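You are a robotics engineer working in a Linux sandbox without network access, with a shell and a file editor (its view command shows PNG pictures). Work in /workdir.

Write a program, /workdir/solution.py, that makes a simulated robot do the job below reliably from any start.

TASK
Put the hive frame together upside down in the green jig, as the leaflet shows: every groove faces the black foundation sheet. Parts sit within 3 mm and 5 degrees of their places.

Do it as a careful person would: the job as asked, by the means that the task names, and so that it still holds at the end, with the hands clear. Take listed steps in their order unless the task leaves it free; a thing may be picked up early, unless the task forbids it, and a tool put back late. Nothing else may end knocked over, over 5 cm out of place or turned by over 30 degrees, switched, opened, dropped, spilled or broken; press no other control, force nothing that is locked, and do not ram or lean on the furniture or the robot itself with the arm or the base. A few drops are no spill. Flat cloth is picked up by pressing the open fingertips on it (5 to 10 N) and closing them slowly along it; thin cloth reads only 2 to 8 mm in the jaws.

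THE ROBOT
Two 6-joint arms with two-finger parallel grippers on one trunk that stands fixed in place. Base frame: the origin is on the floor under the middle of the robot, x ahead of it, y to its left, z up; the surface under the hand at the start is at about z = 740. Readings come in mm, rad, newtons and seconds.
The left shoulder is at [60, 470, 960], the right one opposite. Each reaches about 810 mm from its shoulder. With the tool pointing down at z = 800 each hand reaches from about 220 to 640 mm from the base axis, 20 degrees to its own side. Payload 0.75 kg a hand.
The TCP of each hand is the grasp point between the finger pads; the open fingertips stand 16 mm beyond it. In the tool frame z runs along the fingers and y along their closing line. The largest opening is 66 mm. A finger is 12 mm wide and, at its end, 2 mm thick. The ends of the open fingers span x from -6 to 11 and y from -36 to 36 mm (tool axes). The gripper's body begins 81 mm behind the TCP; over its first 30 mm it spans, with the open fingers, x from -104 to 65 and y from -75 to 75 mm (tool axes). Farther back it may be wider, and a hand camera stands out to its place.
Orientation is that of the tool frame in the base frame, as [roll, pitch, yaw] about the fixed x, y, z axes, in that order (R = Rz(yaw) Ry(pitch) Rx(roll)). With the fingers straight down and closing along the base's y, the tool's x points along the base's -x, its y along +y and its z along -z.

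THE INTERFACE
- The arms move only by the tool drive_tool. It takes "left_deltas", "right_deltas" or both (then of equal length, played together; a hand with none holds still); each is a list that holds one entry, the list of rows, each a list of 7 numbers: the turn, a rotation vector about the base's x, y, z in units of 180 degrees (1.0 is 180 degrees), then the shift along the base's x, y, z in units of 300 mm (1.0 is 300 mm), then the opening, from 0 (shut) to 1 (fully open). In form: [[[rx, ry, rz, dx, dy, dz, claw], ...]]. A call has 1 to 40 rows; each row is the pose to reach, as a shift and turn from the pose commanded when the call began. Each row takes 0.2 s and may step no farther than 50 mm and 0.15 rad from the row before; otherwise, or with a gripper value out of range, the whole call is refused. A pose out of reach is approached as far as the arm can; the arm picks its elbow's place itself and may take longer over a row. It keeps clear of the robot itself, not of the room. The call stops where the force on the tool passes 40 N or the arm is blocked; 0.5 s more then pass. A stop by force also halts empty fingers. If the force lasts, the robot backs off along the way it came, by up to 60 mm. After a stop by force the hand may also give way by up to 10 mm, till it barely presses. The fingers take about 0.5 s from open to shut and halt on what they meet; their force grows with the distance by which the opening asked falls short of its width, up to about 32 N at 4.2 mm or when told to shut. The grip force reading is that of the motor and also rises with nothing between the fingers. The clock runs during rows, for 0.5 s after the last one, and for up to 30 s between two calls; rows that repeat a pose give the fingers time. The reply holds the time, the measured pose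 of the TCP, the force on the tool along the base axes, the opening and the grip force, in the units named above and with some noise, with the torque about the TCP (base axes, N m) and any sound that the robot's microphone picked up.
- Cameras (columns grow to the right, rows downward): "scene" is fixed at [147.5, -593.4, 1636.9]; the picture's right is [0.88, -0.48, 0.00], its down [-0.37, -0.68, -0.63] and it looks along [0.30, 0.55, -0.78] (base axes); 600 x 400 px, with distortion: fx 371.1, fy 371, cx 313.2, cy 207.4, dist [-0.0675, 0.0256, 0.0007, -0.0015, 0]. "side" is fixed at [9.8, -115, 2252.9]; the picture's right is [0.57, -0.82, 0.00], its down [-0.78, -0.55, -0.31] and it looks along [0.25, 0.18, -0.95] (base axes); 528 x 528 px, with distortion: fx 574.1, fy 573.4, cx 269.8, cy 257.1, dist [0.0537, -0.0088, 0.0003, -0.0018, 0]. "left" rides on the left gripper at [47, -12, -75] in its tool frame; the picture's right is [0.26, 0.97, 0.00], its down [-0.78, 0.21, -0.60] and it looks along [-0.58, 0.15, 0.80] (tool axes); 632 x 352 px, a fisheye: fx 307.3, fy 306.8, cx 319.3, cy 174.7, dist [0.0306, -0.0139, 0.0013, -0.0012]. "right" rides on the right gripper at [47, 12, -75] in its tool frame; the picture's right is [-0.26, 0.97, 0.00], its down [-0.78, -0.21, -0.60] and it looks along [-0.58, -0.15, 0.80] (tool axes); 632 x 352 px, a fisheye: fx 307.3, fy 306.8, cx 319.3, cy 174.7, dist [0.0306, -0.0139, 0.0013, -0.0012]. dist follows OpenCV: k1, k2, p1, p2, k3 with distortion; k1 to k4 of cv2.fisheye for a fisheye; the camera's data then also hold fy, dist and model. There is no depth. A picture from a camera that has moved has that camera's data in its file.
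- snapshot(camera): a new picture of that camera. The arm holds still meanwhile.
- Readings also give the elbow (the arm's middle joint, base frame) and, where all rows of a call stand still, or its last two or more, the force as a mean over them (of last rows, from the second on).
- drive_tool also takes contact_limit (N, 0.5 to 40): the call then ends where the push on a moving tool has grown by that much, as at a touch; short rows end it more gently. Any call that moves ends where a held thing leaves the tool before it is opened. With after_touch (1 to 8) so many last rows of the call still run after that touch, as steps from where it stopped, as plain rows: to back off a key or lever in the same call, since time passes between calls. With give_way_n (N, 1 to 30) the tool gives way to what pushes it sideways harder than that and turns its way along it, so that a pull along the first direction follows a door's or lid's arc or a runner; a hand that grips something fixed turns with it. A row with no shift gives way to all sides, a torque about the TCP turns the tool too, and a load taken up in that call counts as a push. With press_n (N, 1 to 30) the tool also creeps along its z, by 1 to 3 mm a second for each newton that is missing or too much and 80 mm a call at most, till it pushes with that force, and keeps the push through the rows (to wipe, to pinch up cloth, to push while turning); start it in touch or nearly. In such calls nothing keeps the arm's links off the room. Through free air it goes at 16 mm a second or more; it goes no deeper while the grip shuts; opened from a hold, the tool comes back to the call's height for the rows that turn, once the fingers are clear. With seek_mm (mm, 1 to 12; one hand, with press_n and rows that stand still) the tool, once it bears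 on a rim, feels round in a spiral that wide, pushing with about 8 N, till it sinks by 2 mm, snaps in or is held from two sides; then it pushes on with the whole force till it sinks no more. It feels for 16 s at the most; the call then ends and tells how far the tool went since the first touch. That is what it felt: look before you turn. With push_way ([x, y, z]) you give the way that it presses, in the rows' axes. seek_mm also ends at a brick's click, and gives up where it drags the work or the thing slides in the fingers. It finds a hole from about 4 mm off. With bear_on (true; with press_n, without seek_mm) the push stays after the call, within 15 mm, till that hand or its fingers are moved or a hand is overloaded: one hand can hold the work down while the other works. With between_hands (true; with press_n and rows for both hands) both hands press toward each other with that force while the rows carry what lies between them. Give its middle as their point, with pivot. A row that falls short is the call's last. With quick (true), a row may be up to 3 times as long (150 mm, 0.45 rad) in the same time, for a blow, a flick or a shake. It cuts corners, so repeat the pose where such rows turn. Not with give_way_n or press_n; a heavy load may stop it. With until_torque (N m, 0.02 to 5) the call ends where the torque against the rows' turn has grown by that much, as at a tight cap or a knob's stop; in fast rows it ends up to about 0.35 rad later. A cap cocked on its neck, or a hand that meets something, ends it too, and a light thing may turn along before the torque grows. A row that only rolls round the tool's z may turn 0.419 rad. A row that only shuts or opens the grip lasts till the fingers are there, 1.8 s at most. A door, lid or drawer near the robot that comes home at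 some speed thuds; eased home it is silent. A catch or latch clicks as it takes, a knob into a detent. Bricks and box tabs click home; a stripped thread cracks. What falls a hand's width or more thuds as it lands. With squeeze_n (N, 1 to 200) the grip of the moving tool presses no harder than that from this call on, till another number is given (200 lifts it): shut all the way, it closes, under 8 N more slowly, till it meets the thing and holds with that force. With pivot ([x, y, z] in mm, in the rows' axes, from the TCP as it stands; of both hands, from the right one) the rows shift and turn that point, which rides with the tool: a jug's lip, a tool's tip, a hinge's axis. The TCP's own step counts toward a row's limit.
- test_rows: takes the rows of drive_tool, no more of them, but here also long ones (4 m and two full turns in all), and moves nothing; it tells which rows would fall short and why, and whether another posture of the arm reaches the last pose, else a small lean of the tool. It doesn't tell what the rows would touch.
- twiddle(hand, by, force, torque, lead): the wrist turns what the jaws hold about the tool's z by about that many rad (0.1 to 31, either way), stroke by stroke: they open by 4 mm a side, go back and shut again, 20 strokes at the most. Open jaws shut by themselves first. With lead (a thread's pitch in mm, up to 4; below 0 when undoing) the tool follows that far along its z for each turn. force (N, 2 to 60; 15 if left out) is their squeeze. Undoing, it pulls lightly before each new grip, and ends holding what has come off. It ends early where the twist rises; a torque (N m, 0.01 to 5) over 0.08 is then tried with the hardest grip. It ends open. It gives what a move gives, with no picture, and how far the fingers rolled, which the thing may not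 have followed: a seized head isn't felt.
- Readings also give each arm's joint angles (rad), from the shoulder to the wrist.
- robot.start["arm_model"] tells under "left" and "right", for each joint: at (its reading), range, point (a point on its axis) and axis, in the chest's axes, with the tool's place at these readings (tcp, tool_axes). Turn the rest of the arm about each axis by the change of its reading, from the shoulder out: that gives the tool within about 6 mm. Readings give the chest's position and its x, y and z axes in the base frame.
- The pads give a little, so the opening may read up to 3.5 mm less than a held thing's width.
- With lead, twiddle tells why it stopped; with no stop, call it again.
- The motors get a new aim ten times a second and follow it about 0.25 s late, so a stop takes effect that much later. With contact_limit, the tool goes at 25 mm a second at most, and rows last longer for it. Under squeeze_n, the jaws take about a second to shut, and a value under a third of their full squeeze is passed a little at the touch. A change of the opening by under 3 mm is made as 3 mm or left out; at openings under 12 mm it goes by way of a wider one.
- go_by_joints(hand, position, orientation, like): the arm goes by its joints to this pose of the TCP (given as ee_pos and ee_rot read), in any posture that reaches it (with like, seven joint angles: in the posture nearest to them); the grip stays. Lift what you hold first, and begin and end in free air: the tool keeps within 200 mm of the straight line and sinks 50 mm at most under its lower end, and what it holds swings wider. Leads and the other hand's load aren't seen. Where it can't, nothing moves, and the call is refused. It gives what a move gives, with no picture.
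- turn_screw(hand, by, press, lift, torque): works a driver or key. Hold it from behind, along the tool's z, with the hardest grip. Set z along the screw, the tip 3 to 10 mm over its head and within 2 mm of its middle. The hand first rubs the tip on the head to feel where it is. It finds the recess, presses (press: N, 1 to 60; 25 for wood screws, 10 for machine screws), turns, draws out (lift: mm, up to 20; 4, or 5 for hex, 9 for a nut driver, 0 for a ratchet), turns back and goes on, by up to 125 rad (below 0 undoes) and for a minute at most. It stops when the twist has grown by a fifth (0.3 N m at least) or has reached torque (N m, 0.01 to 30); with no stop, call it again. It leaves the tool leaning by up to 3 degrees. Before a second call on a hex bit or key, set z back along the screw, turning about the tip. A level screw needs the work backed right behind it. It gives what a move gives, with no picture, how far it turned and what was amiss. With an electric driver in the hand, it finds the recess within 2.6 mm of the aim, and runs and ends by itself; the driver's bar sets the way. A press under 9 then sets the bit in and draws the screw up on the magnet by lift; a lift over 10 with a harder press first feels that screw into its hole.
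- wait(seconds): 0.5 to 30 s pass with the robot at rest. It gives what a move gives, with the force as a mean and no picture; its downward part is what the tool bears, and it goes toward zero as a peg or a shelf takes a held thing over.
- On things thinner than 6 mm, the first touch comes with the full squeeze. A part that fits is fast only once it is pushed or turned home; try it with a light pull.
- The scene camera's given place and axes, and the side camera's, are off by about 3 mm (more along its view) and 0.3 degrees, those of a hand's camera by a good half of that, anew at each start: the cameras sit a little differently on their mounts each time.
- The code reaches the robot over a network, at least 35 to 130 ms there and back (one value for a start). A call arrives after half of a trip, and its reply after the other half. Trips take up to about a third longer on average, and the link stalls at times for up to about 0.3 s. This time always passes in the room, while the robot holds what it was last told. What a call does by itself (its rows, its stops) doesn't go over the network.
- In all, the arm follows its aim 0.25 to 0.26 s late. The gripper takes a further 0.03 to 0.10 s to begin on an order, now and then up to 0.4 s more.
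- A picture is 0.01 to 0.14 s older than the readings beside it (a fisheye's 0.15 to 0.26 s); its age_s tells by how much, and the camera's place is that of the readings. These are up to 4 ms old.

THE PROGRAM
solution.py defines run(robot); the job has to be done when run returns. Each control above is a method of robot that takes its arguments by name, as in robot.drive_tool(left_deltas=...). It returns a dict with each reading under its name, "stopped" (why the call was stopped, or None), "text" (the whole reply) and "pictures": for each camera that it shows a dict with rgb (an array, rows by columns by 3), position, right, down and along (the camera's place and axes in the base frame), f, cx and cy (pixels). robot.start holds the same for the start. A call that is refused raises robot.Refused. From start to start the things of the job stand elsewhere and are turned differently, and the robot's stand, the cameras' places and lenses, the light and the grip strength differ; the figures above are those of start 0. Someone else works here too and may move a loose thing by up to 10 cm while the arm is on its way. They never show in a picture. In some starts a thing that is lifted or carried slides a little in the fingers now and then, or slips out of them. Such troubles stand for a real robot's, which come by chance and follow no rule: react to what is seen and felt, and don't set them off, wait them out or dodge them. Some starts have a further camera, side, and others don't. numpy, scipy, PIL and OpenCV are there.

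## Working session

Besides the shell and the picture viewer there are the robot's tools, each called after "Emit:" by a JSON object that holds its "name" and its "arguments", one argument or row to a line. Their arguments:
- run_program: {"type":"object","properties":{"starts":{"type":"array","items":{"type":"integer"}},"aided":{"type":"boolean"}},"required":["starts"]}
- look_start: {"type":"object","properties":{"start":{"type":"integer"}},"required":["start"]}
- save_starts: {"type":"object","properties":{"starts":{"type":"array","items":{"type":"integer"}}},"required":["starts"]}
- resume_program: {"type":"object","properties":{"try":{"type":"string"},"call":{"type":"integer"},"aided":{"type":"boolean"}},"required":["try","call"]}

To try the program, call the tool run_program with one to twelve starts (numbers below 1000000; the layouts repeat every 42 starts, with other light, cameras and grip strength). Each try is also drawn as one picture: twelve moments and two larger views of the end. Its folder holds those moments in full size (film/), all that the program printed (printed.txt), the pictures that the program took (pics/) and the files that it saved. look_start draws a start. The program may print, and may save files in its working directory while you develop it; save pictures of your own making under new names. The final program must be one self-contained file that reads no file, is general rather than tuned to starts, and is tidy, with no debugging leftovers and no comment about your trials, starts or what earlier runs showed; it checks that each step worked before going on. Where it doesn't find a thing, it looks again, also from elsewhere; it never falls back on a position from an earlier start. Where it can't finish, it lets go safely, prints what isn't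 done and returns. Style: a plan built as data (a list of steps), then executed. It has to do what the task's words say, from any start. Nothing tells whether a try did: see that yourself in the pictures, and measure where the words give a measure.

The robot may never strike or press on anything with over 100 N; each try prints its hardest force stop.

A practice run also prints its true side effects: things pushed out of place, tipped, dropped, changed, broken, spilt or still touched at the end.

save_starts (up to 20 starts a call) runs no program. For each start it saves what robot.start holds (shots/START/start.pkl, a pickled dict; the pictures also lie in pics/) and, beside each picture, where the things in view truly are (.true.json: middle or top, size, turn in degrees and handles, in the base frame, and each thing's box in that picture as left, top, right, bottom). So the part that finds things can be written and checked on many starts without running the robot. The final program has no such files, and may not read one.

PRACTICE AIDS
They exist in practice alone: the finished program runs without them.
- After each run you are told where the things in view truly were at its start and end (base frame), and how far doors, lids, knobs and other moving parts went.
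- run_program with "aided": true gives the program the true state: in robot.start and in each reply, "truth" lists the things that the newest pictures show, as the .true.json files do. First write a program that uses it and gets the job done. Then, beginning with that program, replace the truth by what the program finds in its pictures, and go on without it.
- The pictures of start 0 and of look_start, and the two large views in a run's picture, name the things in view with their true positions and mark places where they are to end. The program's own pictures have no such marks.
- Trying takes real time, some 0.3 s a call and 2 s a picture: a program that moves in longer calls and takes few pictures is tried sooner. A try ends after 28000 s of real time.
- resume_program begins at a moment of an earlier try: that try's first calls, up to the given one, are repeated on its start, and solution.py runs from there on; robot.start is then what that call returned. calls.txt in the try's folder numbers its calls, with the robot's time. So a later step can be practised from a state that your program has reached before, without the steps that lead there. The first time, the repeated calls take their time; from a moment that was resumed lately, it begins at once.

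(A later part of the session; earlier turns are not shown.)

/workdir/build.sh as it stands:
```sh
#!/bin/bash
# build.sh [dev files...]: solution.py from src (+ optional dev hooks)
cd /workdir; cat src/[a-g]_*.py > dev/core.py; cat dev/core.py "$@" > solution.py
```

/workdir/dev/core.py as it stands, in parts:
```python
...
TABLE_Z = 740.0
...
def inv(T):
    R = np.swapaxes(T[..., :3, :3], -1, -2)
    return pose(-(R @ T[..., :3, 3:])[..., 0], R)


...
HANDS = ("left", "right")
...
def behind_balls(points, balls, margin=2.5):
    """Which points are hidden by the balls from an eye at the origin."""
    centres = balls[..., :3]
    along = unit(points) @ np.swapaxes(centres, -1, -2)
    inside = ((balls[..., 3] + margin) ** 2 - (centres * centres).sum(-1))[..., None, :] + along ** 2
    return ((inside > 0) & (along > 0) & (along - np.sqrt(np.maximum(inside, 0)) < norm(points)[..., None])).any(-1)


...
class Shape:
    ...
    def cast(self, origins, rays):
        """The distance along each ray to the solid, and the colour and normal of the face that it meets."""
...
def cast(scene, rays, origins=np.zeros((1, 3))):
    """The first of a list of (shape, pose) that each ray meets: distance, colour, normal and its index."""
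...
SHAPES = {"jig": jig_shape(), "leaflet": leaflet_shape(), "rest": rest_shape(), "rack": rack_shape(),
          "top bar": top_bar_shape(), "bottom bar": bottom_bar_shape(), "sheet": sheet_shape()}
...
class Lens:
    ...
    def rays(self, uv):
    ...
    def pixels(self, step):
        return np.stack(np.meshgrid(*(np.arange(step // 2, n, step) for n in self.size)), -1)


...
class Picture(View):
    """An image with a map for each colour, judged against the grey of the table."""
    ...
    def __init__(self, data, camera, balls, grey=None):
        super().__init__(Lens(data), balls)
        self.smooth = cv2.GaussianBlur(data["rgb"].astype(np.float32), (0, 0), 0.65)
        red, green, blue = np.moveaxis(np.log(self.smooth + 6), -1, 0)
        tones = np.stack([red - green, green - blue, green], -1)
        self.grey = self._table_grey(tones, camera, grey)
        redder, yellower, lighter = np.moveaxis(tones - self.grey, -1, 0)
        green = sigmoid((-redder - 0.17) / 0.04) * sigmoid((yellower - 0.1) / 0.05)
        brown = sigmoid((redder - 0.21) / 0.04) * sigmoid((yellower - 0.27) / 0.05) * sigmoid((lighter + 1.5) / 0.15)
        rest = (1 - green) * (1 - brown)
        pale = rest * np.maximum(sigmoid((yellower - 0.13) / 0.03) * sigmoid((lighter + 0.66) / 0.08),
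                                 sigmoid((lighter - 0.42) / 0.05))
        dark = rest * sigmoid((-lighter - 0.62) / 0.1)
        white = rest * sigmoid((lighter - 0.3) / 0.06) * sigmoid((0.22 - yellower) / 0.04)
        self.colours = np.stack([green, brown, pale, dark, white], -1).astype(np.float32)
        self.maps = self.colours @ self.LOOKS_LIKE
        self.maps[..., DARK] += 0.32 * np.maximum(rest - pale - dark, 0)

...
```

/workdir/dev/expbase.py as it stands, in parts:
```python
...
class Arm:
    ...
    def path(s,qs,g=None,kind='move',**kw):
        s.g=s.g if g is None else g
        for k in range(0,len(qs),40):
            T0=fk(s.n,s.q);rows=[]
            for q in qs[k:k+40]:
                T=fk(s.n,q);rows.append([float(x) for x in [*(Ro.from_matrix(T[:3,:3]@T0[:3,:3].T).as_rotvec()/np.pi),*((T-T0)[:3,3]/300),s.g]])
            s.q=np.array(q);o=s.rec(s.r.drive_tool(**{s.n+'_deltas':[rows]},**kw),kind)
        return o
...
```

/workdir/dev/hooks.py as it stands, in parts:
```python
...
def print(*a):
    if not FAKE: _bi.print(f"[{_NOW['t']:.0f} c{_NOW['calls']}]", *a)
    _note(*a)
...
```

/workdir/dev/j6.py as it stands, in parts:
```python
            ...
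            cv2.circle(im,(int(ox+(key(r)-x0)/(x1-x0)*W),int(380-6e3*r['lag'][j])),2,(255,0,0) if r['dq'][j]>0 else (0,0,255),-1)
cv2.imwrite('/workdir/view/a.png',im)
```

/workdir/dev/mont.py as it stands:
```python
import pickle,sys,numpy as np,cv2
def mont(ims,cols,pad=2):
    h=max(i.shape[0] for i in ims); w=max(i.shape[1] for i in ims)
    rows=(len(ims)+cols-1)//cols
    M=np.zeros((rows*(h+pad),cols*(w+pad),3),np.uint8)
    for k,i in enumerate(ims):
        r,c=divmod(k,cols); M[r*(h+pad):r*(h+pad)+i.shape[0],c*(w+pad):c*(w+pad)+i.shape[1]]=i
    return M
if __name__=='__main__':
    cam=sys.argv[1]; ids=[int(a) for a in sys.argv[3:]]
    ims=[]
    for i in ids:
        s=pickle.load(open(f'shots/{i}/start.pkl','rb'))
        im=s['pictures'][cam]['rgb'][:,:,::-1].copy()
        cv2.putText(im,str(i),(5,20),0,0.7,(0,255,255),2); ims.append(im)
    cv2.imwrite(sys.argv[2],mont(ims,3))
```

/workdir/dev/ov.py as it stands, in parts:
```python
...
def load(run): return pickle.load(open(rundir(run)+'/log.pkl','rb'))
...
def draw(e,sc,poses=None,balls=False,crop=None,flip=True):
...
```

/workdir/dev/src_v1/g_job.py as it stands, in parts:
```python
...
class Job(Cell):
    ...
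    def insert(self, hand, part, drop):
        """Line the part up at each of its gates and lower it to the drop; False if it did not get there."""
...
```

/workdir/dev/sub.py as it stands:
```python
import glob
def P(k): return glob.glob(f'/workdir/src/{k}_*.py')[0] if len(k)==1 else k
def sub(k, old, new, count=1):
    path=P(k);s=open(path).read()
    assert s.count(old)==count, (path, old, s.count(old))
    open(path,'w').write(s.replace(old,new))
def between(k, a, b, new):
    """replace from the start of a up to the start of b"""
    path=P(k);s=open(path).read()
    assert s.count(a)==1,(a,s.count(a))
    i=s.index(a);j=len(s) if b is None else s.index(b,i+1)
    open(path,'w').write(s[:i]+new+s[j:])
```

```bash
cd /workdir; cut -c1-170 runs/019_start19/trace.txt | sed -E 's/ +/ /g' | awk '/locate bottom/{f=1} f' | head -48; echo; cut -c1-170 runs/019_start31/trace.txt | sed -E 's/ +/ /g' | awk '/locate end bar B/{f=1} f' | head -32
```

```text
[ 587.6 c279] locate bottom bar
[ 587.6 c279] inspect right bottom bar
[ 592.9 c281] #77 right bottom bar: True n197 m1.00 f1.00 s1 moved [-0.5 0.3 0.1] g4.0
[ 592.9 c281] #77 right rest: True n238 m0.93 f0.97 s0 moved [-0.2 0.4 0.1] 
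[ 592.9 c281] inspect -> True (0.6s cpu)
[ 592.9 c281] choose_grasp bottom bar
[ 592.9 c281] choose_grasp -> (right, G(p=[-37. -0. 9.] z=[ 0.9 0. -0.5] x=[-0.5 0. -0.9] w=25.2 c=0.28)) (1.9s cpu)
[ 592.9 c281] close_in right bottom bar G(p=[-37. -0. 9.] z=[ 0.9 0. -0.5] x=[-0.5 0. -0.9] w=25.2 c=0.28) 0.0
[ 600.8 c283] #78 right bottom bar: False n122 m0.11 f0.34 s0 | n86 m0.13 f0.53 s2 | n118 m0.31 f0.78 s6 moved [0. 0. 0.] g4.0
[ 600.8 c283] #78 right rest: None n147 m0.42 f0.54 s1 | n142 m0.42 f0.54 s0 | n150 m0.39 f0.45 s2 moved [0. 0. 0.] 
bottom bar: the bottom bar is not where it was
[ 600.8 c283] locate bottom bar
[ 600.8 c283] inspect right bottom bar
[ 606.2 c285] #79 right bottom bar: True n181 m0.99 f1.00 s0 moved [ 0. -0. 0.] g5.0
[ 606.2 c285] #79 right rest: True n224 m0.90 f0.93 s0 moved [-0.1 0.1 -0.1] 
[ 606.2 c285] inspect -> True (0.5s cpu)
[ 606.2 c285] choose_grasp bottom bar
[ 606.2 c285] choose_grasp -> (right, G(p=[-37. -0. 9.] z=[ 0.9 0. -0.5] x=[-0.5 0. -0.9] w=25.2 c=0.28)) (1.8s cpu)
[ 606.2 c285] close_in right bottom bar G(p=[-37. -0. 9.] z=[ 0.9 0. -0.5] x=[-0.5 0. -0.9] w=25.2 c=0.28) 0.0
[ 612.6 c287] #80 right bottom bar: False n129 m0.08 f0.37 s0 | n86 m0.11 f0.55 s2 | n115 m0.32 f0.80 s7 moved [0. 0. 0.] g5.0
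[ 612.6 c287] #80 right rest: False n146 m0.32 f0.52 s1 | n147 m0.43 f0.57 s0 | n151 m0.40 f0.54 s1 moved [0. 0. 0.] 
bottom bar: the bottom bar is not where it was
[ 612.6 c287] locate bottom bar
[ 612.6 c287] inspect right bottom bar
[ 620.4 c289] #81 right jig: True n30 m0.98 f1.00 s0 moved [-0.3 0.2 -0.1] 
[ 620.4 c289] #81 right bottom bar: True n269 m0.99 f0.79 s1 moved [0.1 0. 0. ] g5.9
[ 620.4 c289] #81 right rest: True n108 m0.64 f0.73 s0 | n108 m0.64 f0.73 s0 | n109 m0.61 f0.73 s2 moved [ 0. 0.2 -0. ] 
[ 620.4 c289] inspect -> True (0.6s cpu)
[ 620.4 c289] choose_grasp bottom bar
[ 620.4 c289] choose_grasp -> (right, G(p=[-37. -0. 9.] z=[ 0.9 0. -0.5] x=[-0.5 0. -0.9] w=25.2 c=0.28)) (1.7s cpu)
[ 620.4 c289] close_in right bottom bar G(p=[-37. -0. 9.] z=[ 0.9 0. -0.5] x=[-0.5 0. -0.9] w=25.2 c=0.28) 0.0
[ 629.1 c291] #82 right bottom bar: False n94 m0.06 f0.39 s0 | n85 m0.11 f0.53 s2 | n117 m0.29 f0.78 s6 moved [0. 0. 0.] g5.9
[ 629.1 c291] #82 right rest: False n144 m0.31 f0.52 s1 | n146 m0.44 f0.54 s0 | n151 m0.32 f0.67 s8 moved [0. 0. 0.] 
bottom bar: the bottom bar is not where it was
[ 629.1 c291] locate bottom bar
[ 629.1 c291] inspect right bottom bar
[ 634.5 c293] #83 right bottom bar: True n251 m0.99 f0.97 s1 moved [ 0.1 -0.3 -0.1] g6.9
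[ 634.5 c293] #83 right rest: None n133 m0.46 f0.55 s0 | n131 m0.34 f0.50 s1 | n123 m0.52 f0.55 s4 moved [0. 0. 0.] 
[ 634.5 c293] inspect -> True (0.6s cpu)
[ 634.5 c293] choose_grasp bottom bar
[ 634.5 c293] choose_grasp -> (right, G(p=[-37. -0. 9.] z=[ 0.9 0. -0.5] x=[-0.5 0. -0.9] w=25.2 c=0.28)) (1.8s cpu)
[ 634.5 c293] close_in right bottom bar G(p=[-37. -0. 9.] z=[ 0.9 0. -0.5] x=[-0.5 0. -0.9] w=25.2 c=0.28) 0.0
[ 641.0 c295] #84 right bottom bar: None n88 m0.38 f0.52 s0 moved [0. 0. 0.] g6.9
[ 641.0 c295] #84 right rest: False n144 m0.32 f0.57 s1 | n145 m0.43 f0.55 s1 | n153 m0.19 f0.72 s5 moved [0. 0. 0.] 
[ 660.4 c305] creep right True q3 1.47 turn [ 0.1 0.2 -0.3] (-19.7 33.2 23) (-17.6 29.1 19) (-15.3 24.6 17) (-12.1 20.1 14) (-9.4 15.6 10) (-5.8 12.0 6) (-3.9 6.9 4) (
[ 660.4 c305] grip right bottom bar 25.2 0.0
[ 662.0 c306] grip -> True (0.0s cpu)
[ 664.0 c308] #85 right rest: False n131 m0.19 f0.42 s1 | n128 m0.19 f0.41 s0 | n128 m0.24 f0.42 s1 moved [0. 0. 0.] 

[ 301.1 c159] locate end bar B
[ 301.1 c159] inspect left end bar B
[ 307.7 c162] #47 left jig: True n125 m0.91 f0.95 s1 moved [ 1.7 -1.2 0.2] 
[ 307.7 c162] #47 left top bar: True n53 m0.97 f1.00 s0 moved [ 0.1 -0. 0. ] g20.0
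[ 307.7 c162] #47 left end bar B: True n125 m0.81 f0.93 s1 moved [-0.3 -1.7 -0.5] g1.0
[ 307.7 c162] #47 left rack: True n149 m0.90 f1.00 s1 moved [ 0.3 -0.6 -0.1] 
[ 307.7 c162] #47 left sheet: True n163 m0.99 f1.00 s1 moved [-0.1 -0.2 0.1] 
[ 307.7 c162] inspect -> True (0.6s cpu)
[ 307.7 c162] choose_grasp end bar B
[ 307.7 c162] choose_grasp -> (left, G(p=[ -1. -0. 140.] z=[ 0.6 0. -0.8] x=[0.8 0. 0.6] w=9.6 c=0.14)) (0.6s cpu)
[ 307.7 c162] close_in left end bar B G(p=[ -1. -0. 140.] z=[ 0.6 0. -0.8] x=[0.8 0. 0.6] w=9.6 c=0.14) 0
[ 311.6 c164] #48 left jig: True n141 m0.87 f0.97 s1 moved [0.8 0. 0.8] 
[ 311.6 c164] #48 left top bar: True n21 m1.00 f1.00 s0 moved [ 0. -0.1 0. ] g20.0
[ 311.6 c164] #48 left end bar A: True n19 m0.88 f1.00 s0 moved [-0. 0.1 0.1] g9.0
[ 311.6 c164] #48 left end bar B: False n107 m0.06 f0.80 s0 moved [0. 0. 0.] g1.0
[ 311.6 c164] #48 left rack: True n169 m0.83 f0.91 s1 moved [-0.1 -0.3 0.3] 
[ 311.6 c164] #48 left sheet: True n129 m0.83 f0.89 s0 moved [-0.2 0. 0.1] 
end bar B: the end bar B is not where it was
[ 311.6 c164] locate end bar B
[ 311.6 c164] inspect left end bar B
[ 315.8 c166] #49 left jig: None n13 m0.39 f0.99 s0 moved [0. 0. 0.] 
[ 315.8 c166] #49 left end bar B: True n124 m0.28 f0.87 s1 | n103 m0.50 f1.00 s3 | n137 m0.74 f1.00 s2 moved [3.2 5.9 3.3] g2.0
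[ 315.8 c166] #49 left rack: True n143 m0.64 f0.95 s1 | n152 m0.58 f0.92 s1 | n146 m0.85 f0.98 s1 moved [1.8 0.8 1.4] 
[ 315.8 c166] #49 left sheet: None n82 m0.41 f0.60 s0 moved [0. 0. 0.] 
[ 315.8 c166] inspect -> True (0.7s cpu)
[ 315.8 c166] choose_grasp end bar B
[ 315.8 c166] choose_grasp -> (left, G(p=[ -1. -0. 140.] z=[ 0.6 0. -0.8] x=[0.8 0. 0.6] w=9.6 c=0.15)) (0.6s cpu)
[ 315.8 c166] close_in left end bar B G(p=[ -1. -0. 140.] z=[ 0.6 0. -0.8] x=[0.8 0. 0.6] w=9.6 c=0.15) 0
[ 320.4 c168] #50 left jig: True n137 m0.90 f0.98 s1 moved [0.5 0. 0.5] 
[ 320.4 c168] #50 left top bar: True n21 m0.97 f1.00 s0 moved [ 0. -0.1 0. ] g20.0
[ 320.4 c168] #50 left end bar A: True n23 m0.97 f1.00 s0 moved [-0. 0.1 0.1] g10.0
[ 320.4 c168] #50 left end bar B: True n98 m0.58 f1.00 s1 moved [-0.5 0.2 0.3] g2.0
```

```bash
cd /workdir/dev; python3 - <<'EOF'
from ov import *
ims=[]
for run,ids in (('19_12',['12r','13r','15r','17r']),('19_19',['77r','78b','82r','85r']),('19_31',['47','48b','49b','49']),('19_29',['7r','8r','9r','16r'])):
    L=load(run)
    for a in ids:
        e=L[int(a.rstrip('rb'))]
        im=draw(e,0.75,{} if a.endswith('r') else {n:v[0] for n,v in e['before'].items()} if a.endswith('b') else None)
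        cv2.putText(im,f"{run} {a} {e['cam']}",(5,20),0,0.6,(0,255,255),2);ims.append(im)
        print(run,a,e['grey'].round(2),np.exp(e['grey'][2]).round())
cv2.imwrite('/workdir/view/a.png',mont(ims,4))
EOF
```

```text
19_12 12r [0.  0.  5.2] 173.0
19_12 13r [0.  0.  5.1] 161.0
19_12 15r [0.  0.  5.2] 184.0
19_12 17r [0.  0.  5.2] 180.0
19_19 77r [0. 0. 5.] 150.0
19_19 78b [0.  0.  5.3] 195.0
19_19 82r [0.  0.  5.3] 195.0
19_19 85r [ 0.  -0.   5.3] 202.0
19_31 47 [0.1 0.1 4.7] 111.0
19_31 48b [0.1 0.1 4.7] 113.0
19_31 49b [0.1 0.1 4.7] 105.0
19_31 49 [0.1 0.1 4.7] 105.0
19_29 7r [0.  0.1 5.1] 166.0
19_29 8r [0.  0.1 4.9] 138.0
19_29 9r [0.  0.1 5.2] 178.0
19_29 16r [0.  0.1 5.1] 163.0
```

View /workdir/view/a.png

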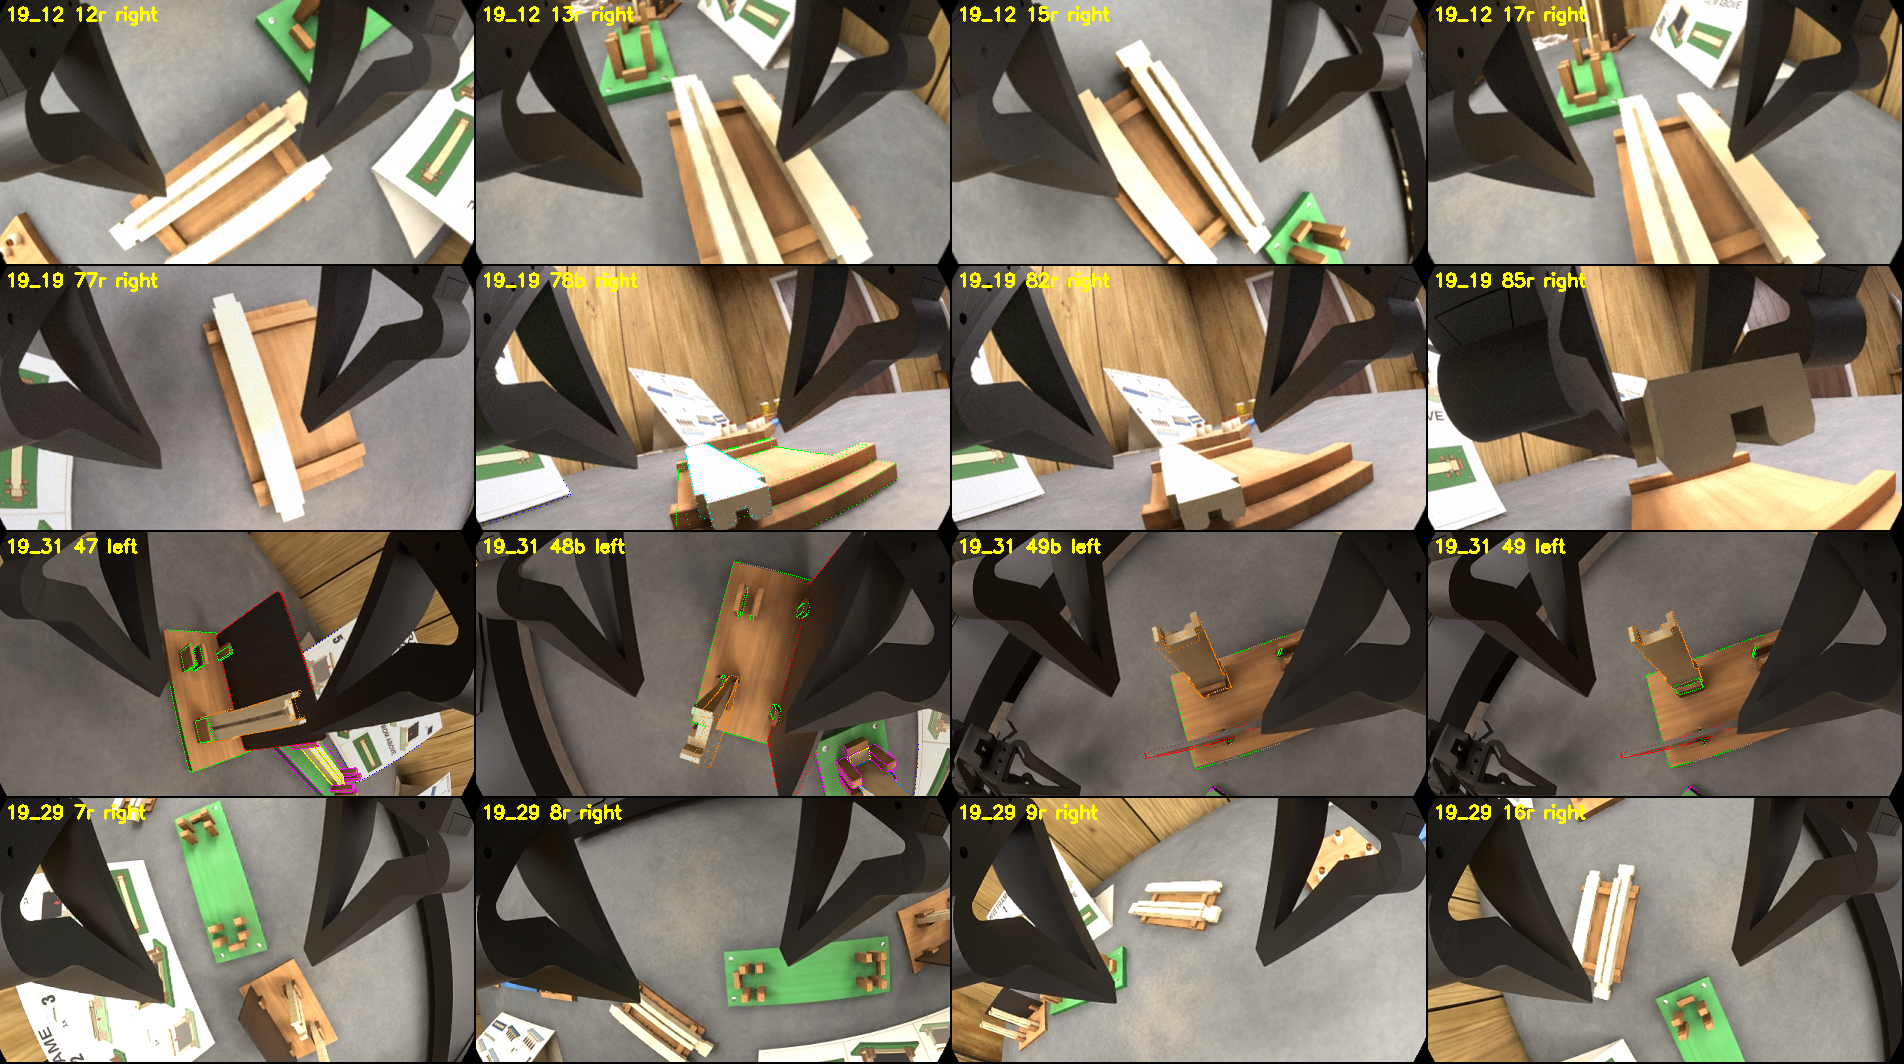

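```bash
cd /workdir/dev; cat > lab.py <<'EOF'
"""labelled pixels from runs -> lab.npz"""
from ov import *
import os,glob
rows=[];rng=np.random.default_rng(0)
runs=[os.path.basename(os.path.dirname(f)) for f in sorted(glob.glob('/workdir/runs/0[12][0-9]_start*/log.pkl')) if int(os.path.basename(os.path.dirname(f))[:3])>=18]
for ri,r in enumerate(runs):
    L=pickle.load(open(f'/workdir/runs/{r}/log.pkl','rb'))
    for i,e in enumerate(L):
        if i<4 or (r=='019_start18' and i>20) or (i>30 and i%3): continue
        poses=e.get('after') or {n:v[0] for n,v in e['before'].items()}
        if 'rack' not in poses:
            # early pictures: take the things from later on
            later=next((x for x in L if 'rack' in x['before'] and x['fits'] and x['cam'] in HANDS),None)
            if later is None: continue
            W={n:later['eye']@T for n,T in later['after'].items()};poses={n:inv(e['eye'])@T for n,T in W.items()}
            poses['jig']=(e.get('after') or {}).get('jig',poses['jig'])
        p=Picture(e['data'],e['eye'],e['balls'],e['grey'])
        uv=p.lens.pixels(2);rays=p.lens.rays(uv.reshape(-1,2).astype(float))
        names=list(poses);dep,col,nor,idx=cast([(SHAPES[n],poses[n]) for n in names],rays)
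        down=rays@e['eye'][:3,:3].T;d=(TABLE_Z-e['eye'][2,3])/np.minimum(down[:,2],-1e-3);x,y,_=(e['eye'][:3,3]+down*d[:,None]).T
        col=np.where((col<0)&(x>230)&(x<700)&(np.abs(y)<400),5,col)
        for h,n in e['held'].items():
            if h==e['cam'] and n in names: col[idx==names.index(n)]=-1
        col[behind_balls(rays*np.minimum(dep,d)[:,None].clip(0,2000),p.balls,7)]=-1
        col=col.reshape(uv.shape[:2]);idx=idx.reshape(uv.shape[:2])
        k=np.ones((5,5) if e['cam'] in HANDS else (2,2),np.uint8)
        for c in range(6):
            m=cv2.erode((col==c).astype(np.uint8),k if c<5 else np.ones((11,11),np.uint8))>0
            n=m.sum()
            if n<15: continue
            s=rng.permutation(n)[:120];u=uv[m][s]
            rows.append(np.column_stack([p.smooth[u[:,1],u[:,0]],np.tile(e['grey'],(len(u),1)),np.full(len(u),c),np.full(len(u),ri),np.full(len(u),i),np.full(len(u),e['cam'] in HANDS)]))
    print(r,len(rows),flush=True)
np.savez('/tmp/lab.npz',rows=np.vstack(rows),runs=runs)
EOF
timeout 560 python3 lab.py | tail -3
```

```text
019_start30 3022
019_start31 3290
019_start4 3529
```

```bash
cd /workdir/dev; cat > lab2.py <<'EOF'
import numpy as np,cv2
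R=np.load('/tmp/lab.npz')['rows'];print(R.shape)
l=np.log(R[:,:3]+6);t=np.column_stack([l[:,0]-l[:,1],l[:,1]-l[:,2],l[:,1]])-R[:,3:6];c=R[:,6].astype(int)
COL=np.array([(0,255,0),(0,80,255),(0,255,255),(255,80,0),(255,0,255),(255,255,255)])
def panel(m,x,y,xr,yr,title):
    S=400;im=np.zeros((S,S,3))
    for k in range(6):
        if k==4: continue
        s=m&(c==k)
        H=np.histogram2d(y[s],x[s],S//4,[yr,xr])[0][::-1];H=cv2.resize(np.clip(np.log1p(H)/4,0,1),(S,S),interpolation=0)
        im+=H[...,None]*COL[k]*0.8
    im=im.clip(0,255).astype(np.uint8)
    for v in np.arange(-3,3,0.1 if xr[1]-xr[0]<1.6 else .5):
        u=int((v-xr[0])/(xr[1]-xr[0])*S)
        if 0<=u<S: im[-6:,u]=255;cv2.putText(im,f'{v:.1f}',(u-10,S-8),0,.3,(255,255,255))
    for v in np.arange(-3,3,0.1 if yr[1]-yr[0]<1.6 else .5):
        u=S-int((v-yr[0])/(yr[1]-yr[0])*S)
        if 0<=u<S: im[u,:6]=255;cv2.putText(im,f'{v:.1f}',(8,u+3),0,.3,(255,255,255))
    cv2.putText(im,title,(40,15),0,.5,(255,255,255));return im
top=[panel((R[:,0]>=a)&(R[:,0]<b),t[:,0],t[:,1],(-.3,.7),(-.25,.85),f'R {a}-{b}: redder/yellower') for a,b in ((0,60),(60,120),(120,190),(190,235),(235,248),(248,256))]
top+=[panel(c>=0,t[:,2],t[:,1],(-2.5,1.3),(-.25,.85),'lighter/yellower'),panel(c>=0,t[:,2],t[:,0],(-2.5,1.3),(-.3,.7),'lighter/redder')]
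cv2.imwrite('/workdir/view/a.png',np.vstack([np.hstack(top[:4]),np.hstack(top[4:])]))
EOF
python3 lab2.py
```

```text
(408272, 10)
```

View /workdir/view/a.png

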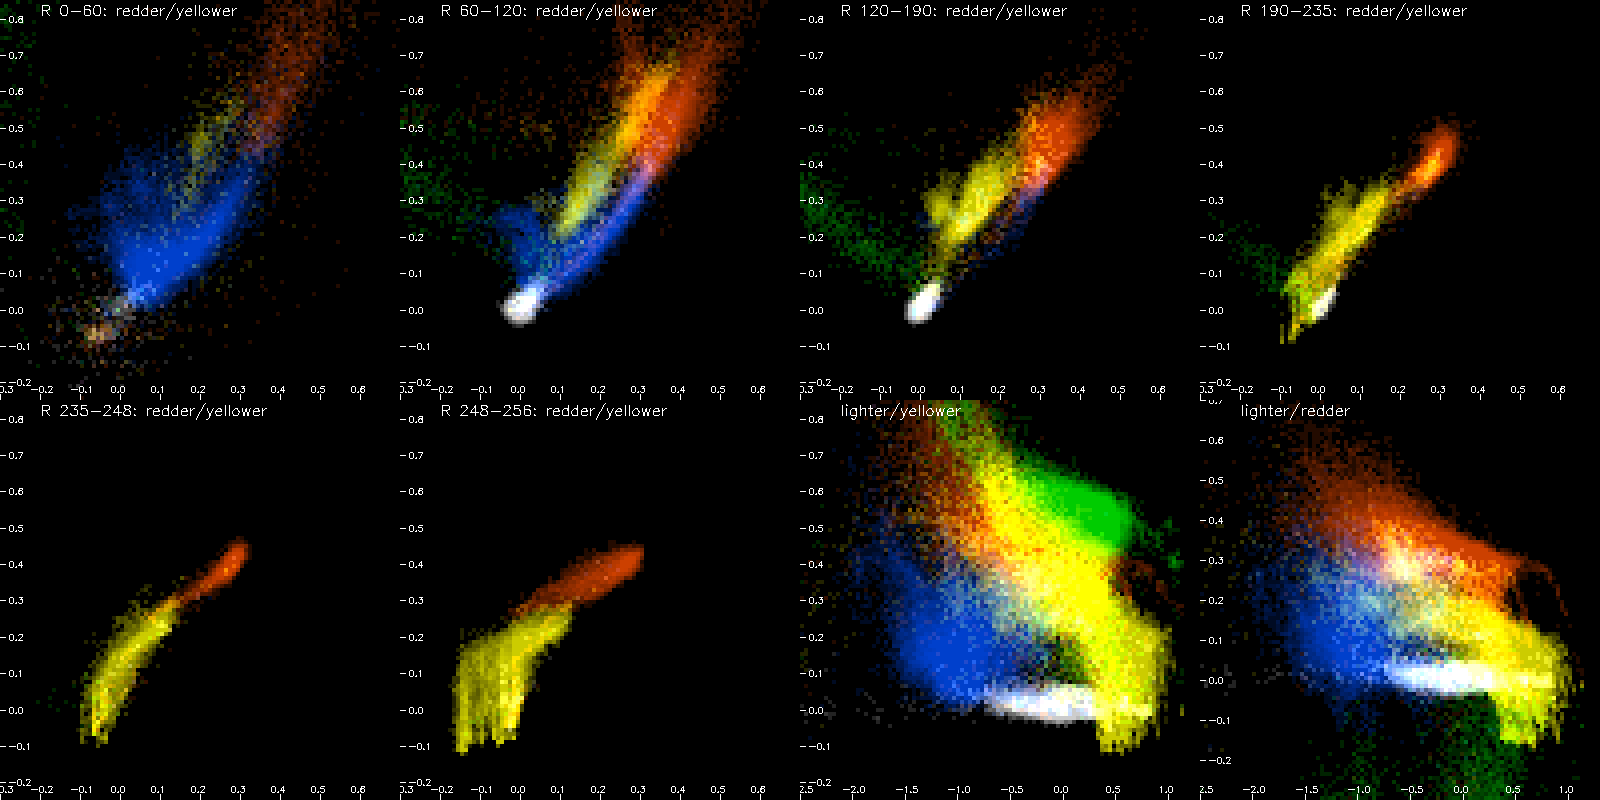

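```bash
cd /workdir/dev; cat > lab3.py <<'EOF'
import numpy as np
np.set_printoptions(precision=2,suppress=True,linewidth=200)
D=np.load('/tmp/lab.npz');R=D['rows'];runs=D['runs']
l=np.log(R[:,:3]+6);t=np.column_stack([l[:,0]-l[:,1],l[:,1]-l[:,2],l[:,1]])-R[:,3:6];c=R[:,6].astype(int)
redder,yellower,lighter=t.T
def sigmoid(x): return 1/(1+np.exp(-np.clip(x,-30,30)))
def old():
    green = sigmoid((-redder - 0.17) / 0.04) * sigmoid((yellower - 0.1) / 0.05)
    brown = sigmoid((redder - 0.21) / 0.04) * sigmoid((yellower - 0.27) / 0.05) * sigmoid((lighter + 1.5) / 0.15)
    rest = (1 - green) * (1 - brown)
    pale = rest * np.maximum(sigmoid((yellower - 0.13) / 0.03) * sigmoid((lighter + 0.66) / 0.08),sigmoid((lighter - 0.42) / 0.05))
    dark = rest * sigmoid((-lighter - 0.62) / 0.1)
    white = rest * sigmoid((lighter - 0.3) / 0.06) * sigmoid((0.22 - yellower) / 0.04)
    return np.stack([green,brown,pale,dark,white],-1)
def new():
    clipped=sigmoid((R[:,0]-236)/4)
    green = sigmoid((-redder - 0.17) / 0.04) * sigmoid((yellower - 0.1) / 0.05)*(1-clipped)
    brown = np.maximum(sigmoid((redder - 0.4*yellower - 0.09) / 0.02),clipped) * sigmoid((yellower - 0.285) / 0.025) * sigmoid((lighter + 1.5) / 0.15)
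    rest = (1 - green) * (1 - brown)
    bright=np.maximum(sigmoid((lighter - 0.42) / 0.05),clipped)
    pale = rest * np.maximum(sigmoid((yellower - 0.13) / 0.03) * sigmoid((lighter + 0.4+0.9*yellower) / 0.08),bright)
    dark = rest*(1-pale) * sigmoid((-lighter - 0.62) / 0.1)
    white = rest * np.maximum(sigmoid((lighter - 0.3) / 0.06),clipped) * sigmoid((0.22 - yellower) / 0.04)
    return np.stack([green,brown,pale,dark,white],-1)
key=(R[:,7]*1000+R[:,8]).astype(int)
for f in (old,new):
    C=f();print(f.__name__)
    for k in range(6):
        m=c==k;u,inv=np.unique(key[m],return_inverse=True);own=np.bincount(inv,C[m,min(k,4)])/np.bincount(inv)
        print(k,C[m].mean(0),'pics',len(u),'own<.5: %.3f <.25: %.3f'%((own<.5).mean(),(own<.25).mean()),[(runs[x//1000][9:],x%1000) for x in u[np.argsort(own)[:8]]] if f is new and k<4 else '')
EOF
python3 lab3.py | sed 's/np.int64//g;s/np.str_//g'
```

```text
old
0 [0.99 0.   0.01 0.   0.  ] pics 574 own<.5: 0.000 <.25: 0.000 
1 [0.   0.82 0.16 0.02 0.01] pics 671 own<.5: 0.040 <.25: 0.010 
2 [0.01 0.06 0.83 0.01 0.45] pics 618 own<.5: 0.071 <.25: 0.016 
3 [0.   0.11 0.11 0.74 0.  ] pics 336 own<.5: 0.217 <.25: 0.137 
4 [0.08 0.01 0.71 0.03 0.69] pics 632 own<.5: 0.116 <.25: 0.017 
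5 [0.   0.   0.02 0.01 0.02] pics 698 own<.5: 0.997 <.25: 0.996 
new
0 [0.99 0.   0.01 0.   0.  ] pics 574 own<.5: 0.000 <.25: 0.000 [('20', (90)), ('3', (87)), ('20', (93)), ('7', (93)), ('2', (69)), ('7', (51)), ('29', (21)), ('2', (99))]
1 [0.   0.84 0.14 0.02 0.01] pics 671 own<.5: 0.037 <.25: 0.019 [('31', (17)), ('20', (15)), ('2', (22)), ('12', (21)), ('12', (33)), ('4', (18)), ('12', (28)), ('3', (36))]
2 [0.   0.03 0.92 0.01 0.47] pics 618 own<.5: 0.021 <.25: 0.005 [('7', (78)), ('7', (75)), ('18', (4)), ('2', (69)), ('4', (90)), ('19', (84)), ('29', (5)), ('12', (8))]
3 [0.   0.1  0.08 0.74 0.  ] pics 336 own<.5: 0.235 <.25: 0.155 [('5', (102)), ('28', (87)), ('5', (63)), ('4', (78)), ('18', (5)), ('29', (13)), ('28', (27)), ('28', (75))]
4 [0.08 0.01 0.76 0.03 0.7 ] pics 632 own<.5: 0.087 <.25: 0.013 
5 [0.   0.   0.02 0.01 0.02] pics 698 own<.5: 0.997 <.25: 0.996 
```

```bash
cd /workdir; cat > /tmp/e.py <<'EOF'
import sys; sys.path.insert(0,'/workdir/dev')
from sub import *
between('c','        green = sigmoid((-redder','        self.colours = np.stack','''        clipped = sigmoid((self.smooth[..., 0] - 236) / 4)
        green = sigmoid((-redder - 0.17) / 0.04) * sigmoid((yellower - 0.1) / 0.05) * (1 - clipped)
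        brown = (np.maximum(sigmoid((redder - 0.4 * yellower - 0.09) / 0.02), clipped)
                 * sigmoid((yellower - 0.285) / 0.025) * sigmoid((lighter + 1.5) / 0.15))
        rest = (1 - green) * (1 - brown)
        pale = rest * np.maximum(sigmoid((yellower - 0.13) / 0.03) * sigmoid((lighter + 0.9 * yellower + 0.4) / 0.08),
                                 np.maximum(sigmoid((lighter - 0.42) / 0.05), clipped))
        dark = (rest - pale) * sigmoid((-lighter - 0.62) / 0.1)
        white = rest * np.maximum(sigmoid((lighter - 0.3) / 0.06), clipped) * sigmoid((0.22 - yellower) / 0.04)
''')
sub('c','0.32 * np.maximum(rest - pale - dark, 0)','0.32 * (rest - pale - dark)')
EOF
python3 /tmp/e.py; ./build.sh dev/hooks.py; cat dev/refit.py; for n in 12 20; do cut -c1-170 runs/019_start$n/trace.txt | sed -E 's/ +/ /g' | awk '/\] check/{f=1} f' | grep -E "sheet|watch"; done
```

```text
"""refit.py run ids... : redo the fits of a run's pictures from their priors with the present code"""
import sys;sys.path.insert(0,'/workdir/dev')
from ov import *
np.set_printoptions(precision=1,suppress=True,linewidth=200)
def refit(e,rng=np.random.default_rng(0)):
    p=Picture(e['data'],e['eye'],e['balls'],e['grey']);out=[]
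    for name,r,fs in e['fits']:
        if not any(fs) or name not in e['before']: continue
        poses=e['after'];T,cov=e['before'][name]
        f=fit_shape(p,SHAPES[name],T,cov+spread(.003,1.),[(SHAPES[m],U) for m,U in poses.items() if m!=name],rng)
        out.append((name,r,fs,f))
    return out
if __name__=='__main__':
    L=load(sys.argv[1])
    for i in map(int,sys.argv[2:]) if sys.argv[2:] else range(len(L)):
        for name,r,fs,f in refit(L[i]):
            o=next(x for x in fs if x)[0];m=[SHAPES[name].middle]
            print(i,L[i]['cam'],name,r,f"old m{o[5]:.2f} f{o[6]:.2f}",f and f"new n{f.seen:.0f} m{f.matched:.2f} f{f.filled:.2f} {(apply(f.pose,m)-apply(o[0],m))[0]}")
```

```bash
cd /workdir; for n in 12 20; do tail -60 runs/019_start$n/trace.txt | cut -c1-170 | sed -E 's/ +/ /g' | grep -E "sheet|watch"; done; echo; cut -c1-170 runs/019_start12/trace.txt | sed -E 's/ +/ /g' | awk '/locate bottom/{f=1} f' | grep -vE "jig|top bar|end bar|rest" | head -50
```

```text
[ 995.3 c444] #113 right sheet: True n39 m0.95 f0.94 s1 moved [-0.4 0.2 -0.9] 
[ 999.1 c446] #114 right sheet: True n28 m0.55 f0.92 s0 moved [-0. -0.2 0.2] 
[1005.2 c448] #115 right sheet: True n29 m0.93 f0.97 s0 moved [ 0. 0.2 -0.1] 
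[1005.2 c448] watch -> True (3.7s cpu)
[1005.2 c448] watch left top bar 2.0 2
[1011.6 c451] watch -> True (1.1s cpu)
[1011.6 c451] watch left end bar A 2.0 2
[1014.9 c453] watch -> True (1.0s cpu)
[1014.9 c453] watch left end bar B 2.0 2
[1021.4 c455] watch -> True (1.4s cpu)
[1021.4 c455] watch left sheet 2.0 2
[1025.2 c457] #119 left sheet: True n33 m0.97 f0.99 s0 moved [-0.1 -0.1 -0.1] 
[1025.2 c457] watch -> True (1.1s cpu)
[1025.2 c457] seated? sheet False [ 1.5 -2.9 0.2] 1.3 deg
Stopped: the sheet was not seen in its seat. Not done: check the frame; take the hands away.
END sheet [547.8 38.9 837.4] [-3.2 -2.5 83.2]
[ 814.3 c371] watch left top bar 2.0 2
[ 818.9 c373] watch -> True (1.2s cpu)
[ 818.9 c373] watch left end bar A 2.0 2
[ 824.0 c375] watch -> True (1.0s cpu)
[ 824.0 c375] watch left end bar B 2.0 2
[ 830.8 c377] watch -> True (1.0s cpu)
[ 830.8 c377] watch left sheet 2.0 2
[ 858.8 c383] watch -> False (2.7s cpu)
[ 858.8 c383] watch right sheet 2.0 2
[ 871.8 c388] watch -> False (2.7s cpu)
Stopped: the sheet was not seen in its seat. Not done: check the frame; take the hands away.
END sheet [586.1 -73.8 836.8] [-0.1 0.3 82.6]

[ 805.9 c362] locate bottom bar
[ 805.9 c362] inspect right bottom bar
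[ 811.7 c364] #92 right bottom bar: True n179 m0.99 f1.00 s2 moved [-0.3 1. -0.1] g6.0
[ 811.7 c364] inspect -> True (0.5s cpu)
[ 811.7 c364] choose_grasp bottom bar
[ 811.7 c364] choose_grasp -> (right, G(p=[49. -0. 12.] z=[-0.5 0. -0.9] x=[-0.9 0. 0.5] w=25.2 c=2.69)) (1.7s cpu)
[ 811.7 c364] close_in right bottom bar G(p=[49. -0. 12.] z=[-0.5 0. -0.9] x=[-0.9 0. 0.5] w=25.2 c=2.69) 0.2
[ 816.0 c366] #93 right bottom bar: True n135 m0.99 f1.00 s1 moved [-0.3 -0.1 -0.1] g7.0
[ 839.9 c377] creep right True q3 0.87 turn [ 0.2 -0.4 -0.1] (-6.3 -23.0 43) (-6.3 -21.9 39) (-6.1 -20.2 33) (-5.5 -16.7 28) (-2.9 -14.7 26) (-5.4 -12.3 19) (-2.6 -7.7 
[ 839.9 c377] grip right bottom bar 25.2 0.2
[ 841.5 c378] grip -> True (0.0s cpu)
[ 843.5 c380] choose_hand_over right bottom bar inf
[ 843.5 c380] choose_hand_over -> (G(p=[-17. -0. 6.] z=[ 0.8 0. -0.6] x=[0.6 0. 0.8] w=25.2 c=0.03), T[427.1 77.1 924.2]) (0.7s cpu)
[ 843.5 c380] hand_over right bottom bar G(p=[-17. -0. 6.] z=[ 0.8 0. -0.6] x=[0.6 0. 0.8] w=25.2 c=0.03) T[427.1 77.1 924.2]
[ 843.5 c380] park left
[ 863.7 c383] inspect left bottom bar
[ 870.8 c386] #95 left sheet: None n70 m0.37 f0.22 s0 moved [0. 0. 0.] 
[ 870.8 c386] #95 left bottom bar: True n141 m0.97 f1.00 s6 moved [-4.5 -3.8 -0. ] g7.0
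[ 870.8 c386] inspect -> True (0.6s cpu)
[ 870.8 c386] close_in left bottom bar G(p=[-17. -0. 6.] z=[ 0.8 0. -0.6] x=[0.6 0. 0.8] w=25.2 c=0.03)
[ 875.9 c388] #96 left sheet: True n29 m0.62 f0.66 s0 | n32 m0.84 f0.84 s0 moved [-0. 0.2 -0. ] 
[ 875.9 c388] #96 left bottom bar: True n170 m0.92 f1.00 s1 moved [-1.1 -0. -0.5] g8.0
[ 893.5 c398] creep left True q3 1.70 turn [-0. -0.1 -0.3] (4.0 41.0 12) (3.0 35.3 8) (3.5 29.0 7) (3.0 23.6 6) (1.1 18.4 5) (1.0 13.4 2) (0.8 7.2 1) (1.0 1.9 0) (-0
[ 893.5 c398] grip left bottom bar 25.2 0
[ 895.1 c399] grip -> True (0.0s cpu)
[ 895.1 c399] let_go right 25.8
[ 899.1 c401] choose_hand_over left bottom bar 0.0
[ 899.1 c401] choose_hand_over -> None (0.0s cpu)
[ 899.1 c401] put left bottom bar Way(c=0.00 s=1 roll=0.00 drop=0)
[ 906.6 c403] watch right bottom bar 0.5 4
[ 912.5 c406] #98 right sheet: True n69 m1.00 f0.98 s1 moved [ 0.8 -0.3 0.7] 
[ 912.5 c406] #98 right bottom bar: False n99 m0.10 f0.38 s3 | n108 m0.06 f0.41 s7 | n105 m0.19 f0.60 s2 | n166 m0.15 f0.48 s3 moved [0. 0. 0.] g8.0
[ 916.9 c408] #99 right sheet: True n44 m0.96 f0.82 s0 moved [0.5 0.1 0. ] 
[ 916.9 c408] #99 right bottom bar: None n116 m0.44 f0.87 s0 | n122 m0.41 f0.85 s0 | n108 m0.22 f0.77 s6 | n130 m0.52 f0.82 s5 moved [0. 0. 0.] g8.0
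[ 921.2 c410] #100 right sheet: True n34 m0.82 f0.91 s0 moved [ 0. -0.1 -0.1] 
[ 921.2 c410] #100 right bottom bar: None n113 m0.48 f0.84 s1 | n109 m0.36 f0.92 s6 | n99 m0.08 f0.93 s3 | n103 m0.10 f0.91 s1 moved [0. 0. 0.] g8.0
[ 925.1 c412] #101 right sheet: True n31 m0.97 f0.74 s0 moved [-0. -0. -0.] 
[ 925.1 c412] #101 right bottom bar: None n101 m0.40 f0.94 s1 | n104 m0.40 f0.95 s1 | n102 m0.28 f0.95 s1 | n90 m0.24 f0.78 s2 moved [0. 0. 0.] g8.0
[ 925.1 c412] watch -> False (8.3s cpu)
bottom bar: the bottom bar was not seen in the left hand
[ 925.1 c412] choose_hand_over left bottom bar 0.0
[ 925.1 c412] choose_hand_over -> None (0.0s cpu)
[ 925.1 c412] put left bottom bar Way(c=0.00 s=0 roll=0.00 drop=0)
[ 927.1 c414] watch right bottom bar 0.5 4
[ 927.1 c415] #103 right sheet: True n32 m0.94 f0.72 s0 moved [-0. -0. -0.] 
[ 927.1 c415] #103 right bottom bar: None n105 m0.35 f0.92 s0 | n109 m0.40 f0.88 s2 | n107 m0.40 f0.91 s0 | n112 m0.31 f0.96 s0 moved [0. 0. 0.] g8.0
[ 933.2 c417] #104 right sheet: True n96 m0.65 f0.74 s0 | n81 m0.91 f0.96 s1 moved [ 0.9 2.2 -1.3] 
[ 933.2 c417] #104 right bottom bar: None n108 m0.42 f0.88 s0 | n110 m0.41 f0.86 s0 | n115 m0.40 f0.82 s0 | n104 m0.23 f0.86 s1 moved [0. 0. 0.] g8.0
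[ 941.5 c419] #105 right sheet: True n100 m0.95 f0.98 s0 moved [-0.3 -0. -0.3] 
[ 941.5 c419] #105 right bottom bar: None n125 m0.43 f0.82 s0 | n150 m0.29 f0.94 s4 | n105 m0.19 f0.97 s1 | n135 m0.16 f0.90 s0 moved [0. 0. 0.] g8.0
```

```bash
cd /workdir/dev; cut -c1-170 ../runs/019_start12/trace.txt | sed -E 's/ +/ /g' | grep -E "#1(0[4-9]|1[0-9]) .*(sheet|bottom)"; python3 ov.py 19_12 a.png 1 3 96 97r 98b 99b 100b 104 105b 106 119
```

```text
[ 933.2 c417] #104 right sheet: True n96 m0.65 f0.74 s0 | n81 m0.91 f0.96 s1 moved [ 0.9 2.2 -1.3] 
[ 933.2 c417] #104 right bottom bar: None n108 m0.42 f0.88 s0 | n110 m0.41 f0.86 s0 | n115 m0.40 f0.82 s0 | n104 m0.23 f0.86 s1 moved [0. 0. 0.] g8.0
[ 941.5 c419] #105 right sheet: True n100 m0.95 f0.98 s0 moved [-0.3 -0. -0.3] 
[ 941.5 c419] #105 right bottom bar: None n125 m0.43 f0.82 s0 | n150 m0.29 f0.94 s4 | n105 m0.19 f0.97 s1 | n135 m0.16 f0.90 s0 moved [0. 0. 0.] g8.0
[ 946.4 c421] #106 right sheet: True n95 m0.97 f0.99 s0 moved [-0.1 -0.1 -0. ] 
[ 946.4 c421] #106 right bottom bar: True n107 m0.51 f0.88 s0 | n108 m0.51 f0.88 s0 | n105 m0.50 f0.97 s0 | n126 m0.42 f0.91 s0 moved [-0.2 0.7 -0. ] g9.0
[ 958.0 c429] #108 right sheet: True n72 m0.70 f0.98 s0 | n52 m0.80 f0.96 s1 moved [-1.2 -0.2 1.5] 
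[ 958.0 c429] #108 right bottom bar: True n95 m0.60 f0.94 s1 | n101 m0.62 f0.93 s0 | n97 m0.62 f0.94 s0 | n103 m0.61 f0.92 s0 moved [ 0.1 -0. -0.1] g10.0
[ 973.5 c436] #110 right sheet: True n26 m1.00 f1.00 s1 moved [-0.4 -0.9 0.6] 
[ 973.5 c436] #110 right bottom bar: True n85 m0.86 f0.92 s1 moved [ 0.1 -0.2 -0.3] g11.0
[ 986.8 c439] #111 right bottom bar: True n80 m0.97 f1.00 s2 moved [0.7 0.4 0.1] g12.0
[ 991.1 c442] #112 left bottom bar: True n62 m1.00 f1.00 s1 moved [ 0.8 -0.7 0.1] g13.0
[ 995.3 c444] #113 right sheet: True n39 m0.95 f0.94 s1 moved [-0.4 0.2 -0.9] 
[ 995.3 c444] #113 right bottom bar: True n123 m1.00 f1.00 s1 moved [-0.3 -0.2 0.1] g14.0
[ 999.1 c446] #114 right sheet: True n28 m0.55 f0.92 s0 moved [-0. -0.2 0.2] 
[ 999.1 c446] #114 right bottom bar: True n90 m0.98 f1.00 s1 moved [ 0.3 -0.2 0.2] g15.0
[1005.2 c448] #115 right sheet: True n29 m0.93 f0.97 s0 moved [ 0. 0.2 -0.1] 
[1005.2 c448] #115 right bottom bar: True n150 m0.59 f1.00 s1 | n140 m0.61 f1.00 s1 | n136 m0.63 f1.00 s0 moved [-0.3 -0.1 0.1] g15.0
[1025.2 c457] #119 left sheet: True n33 m0.97 f0.99 s0 moved [-0.1 -0.1 -0.1] 
```

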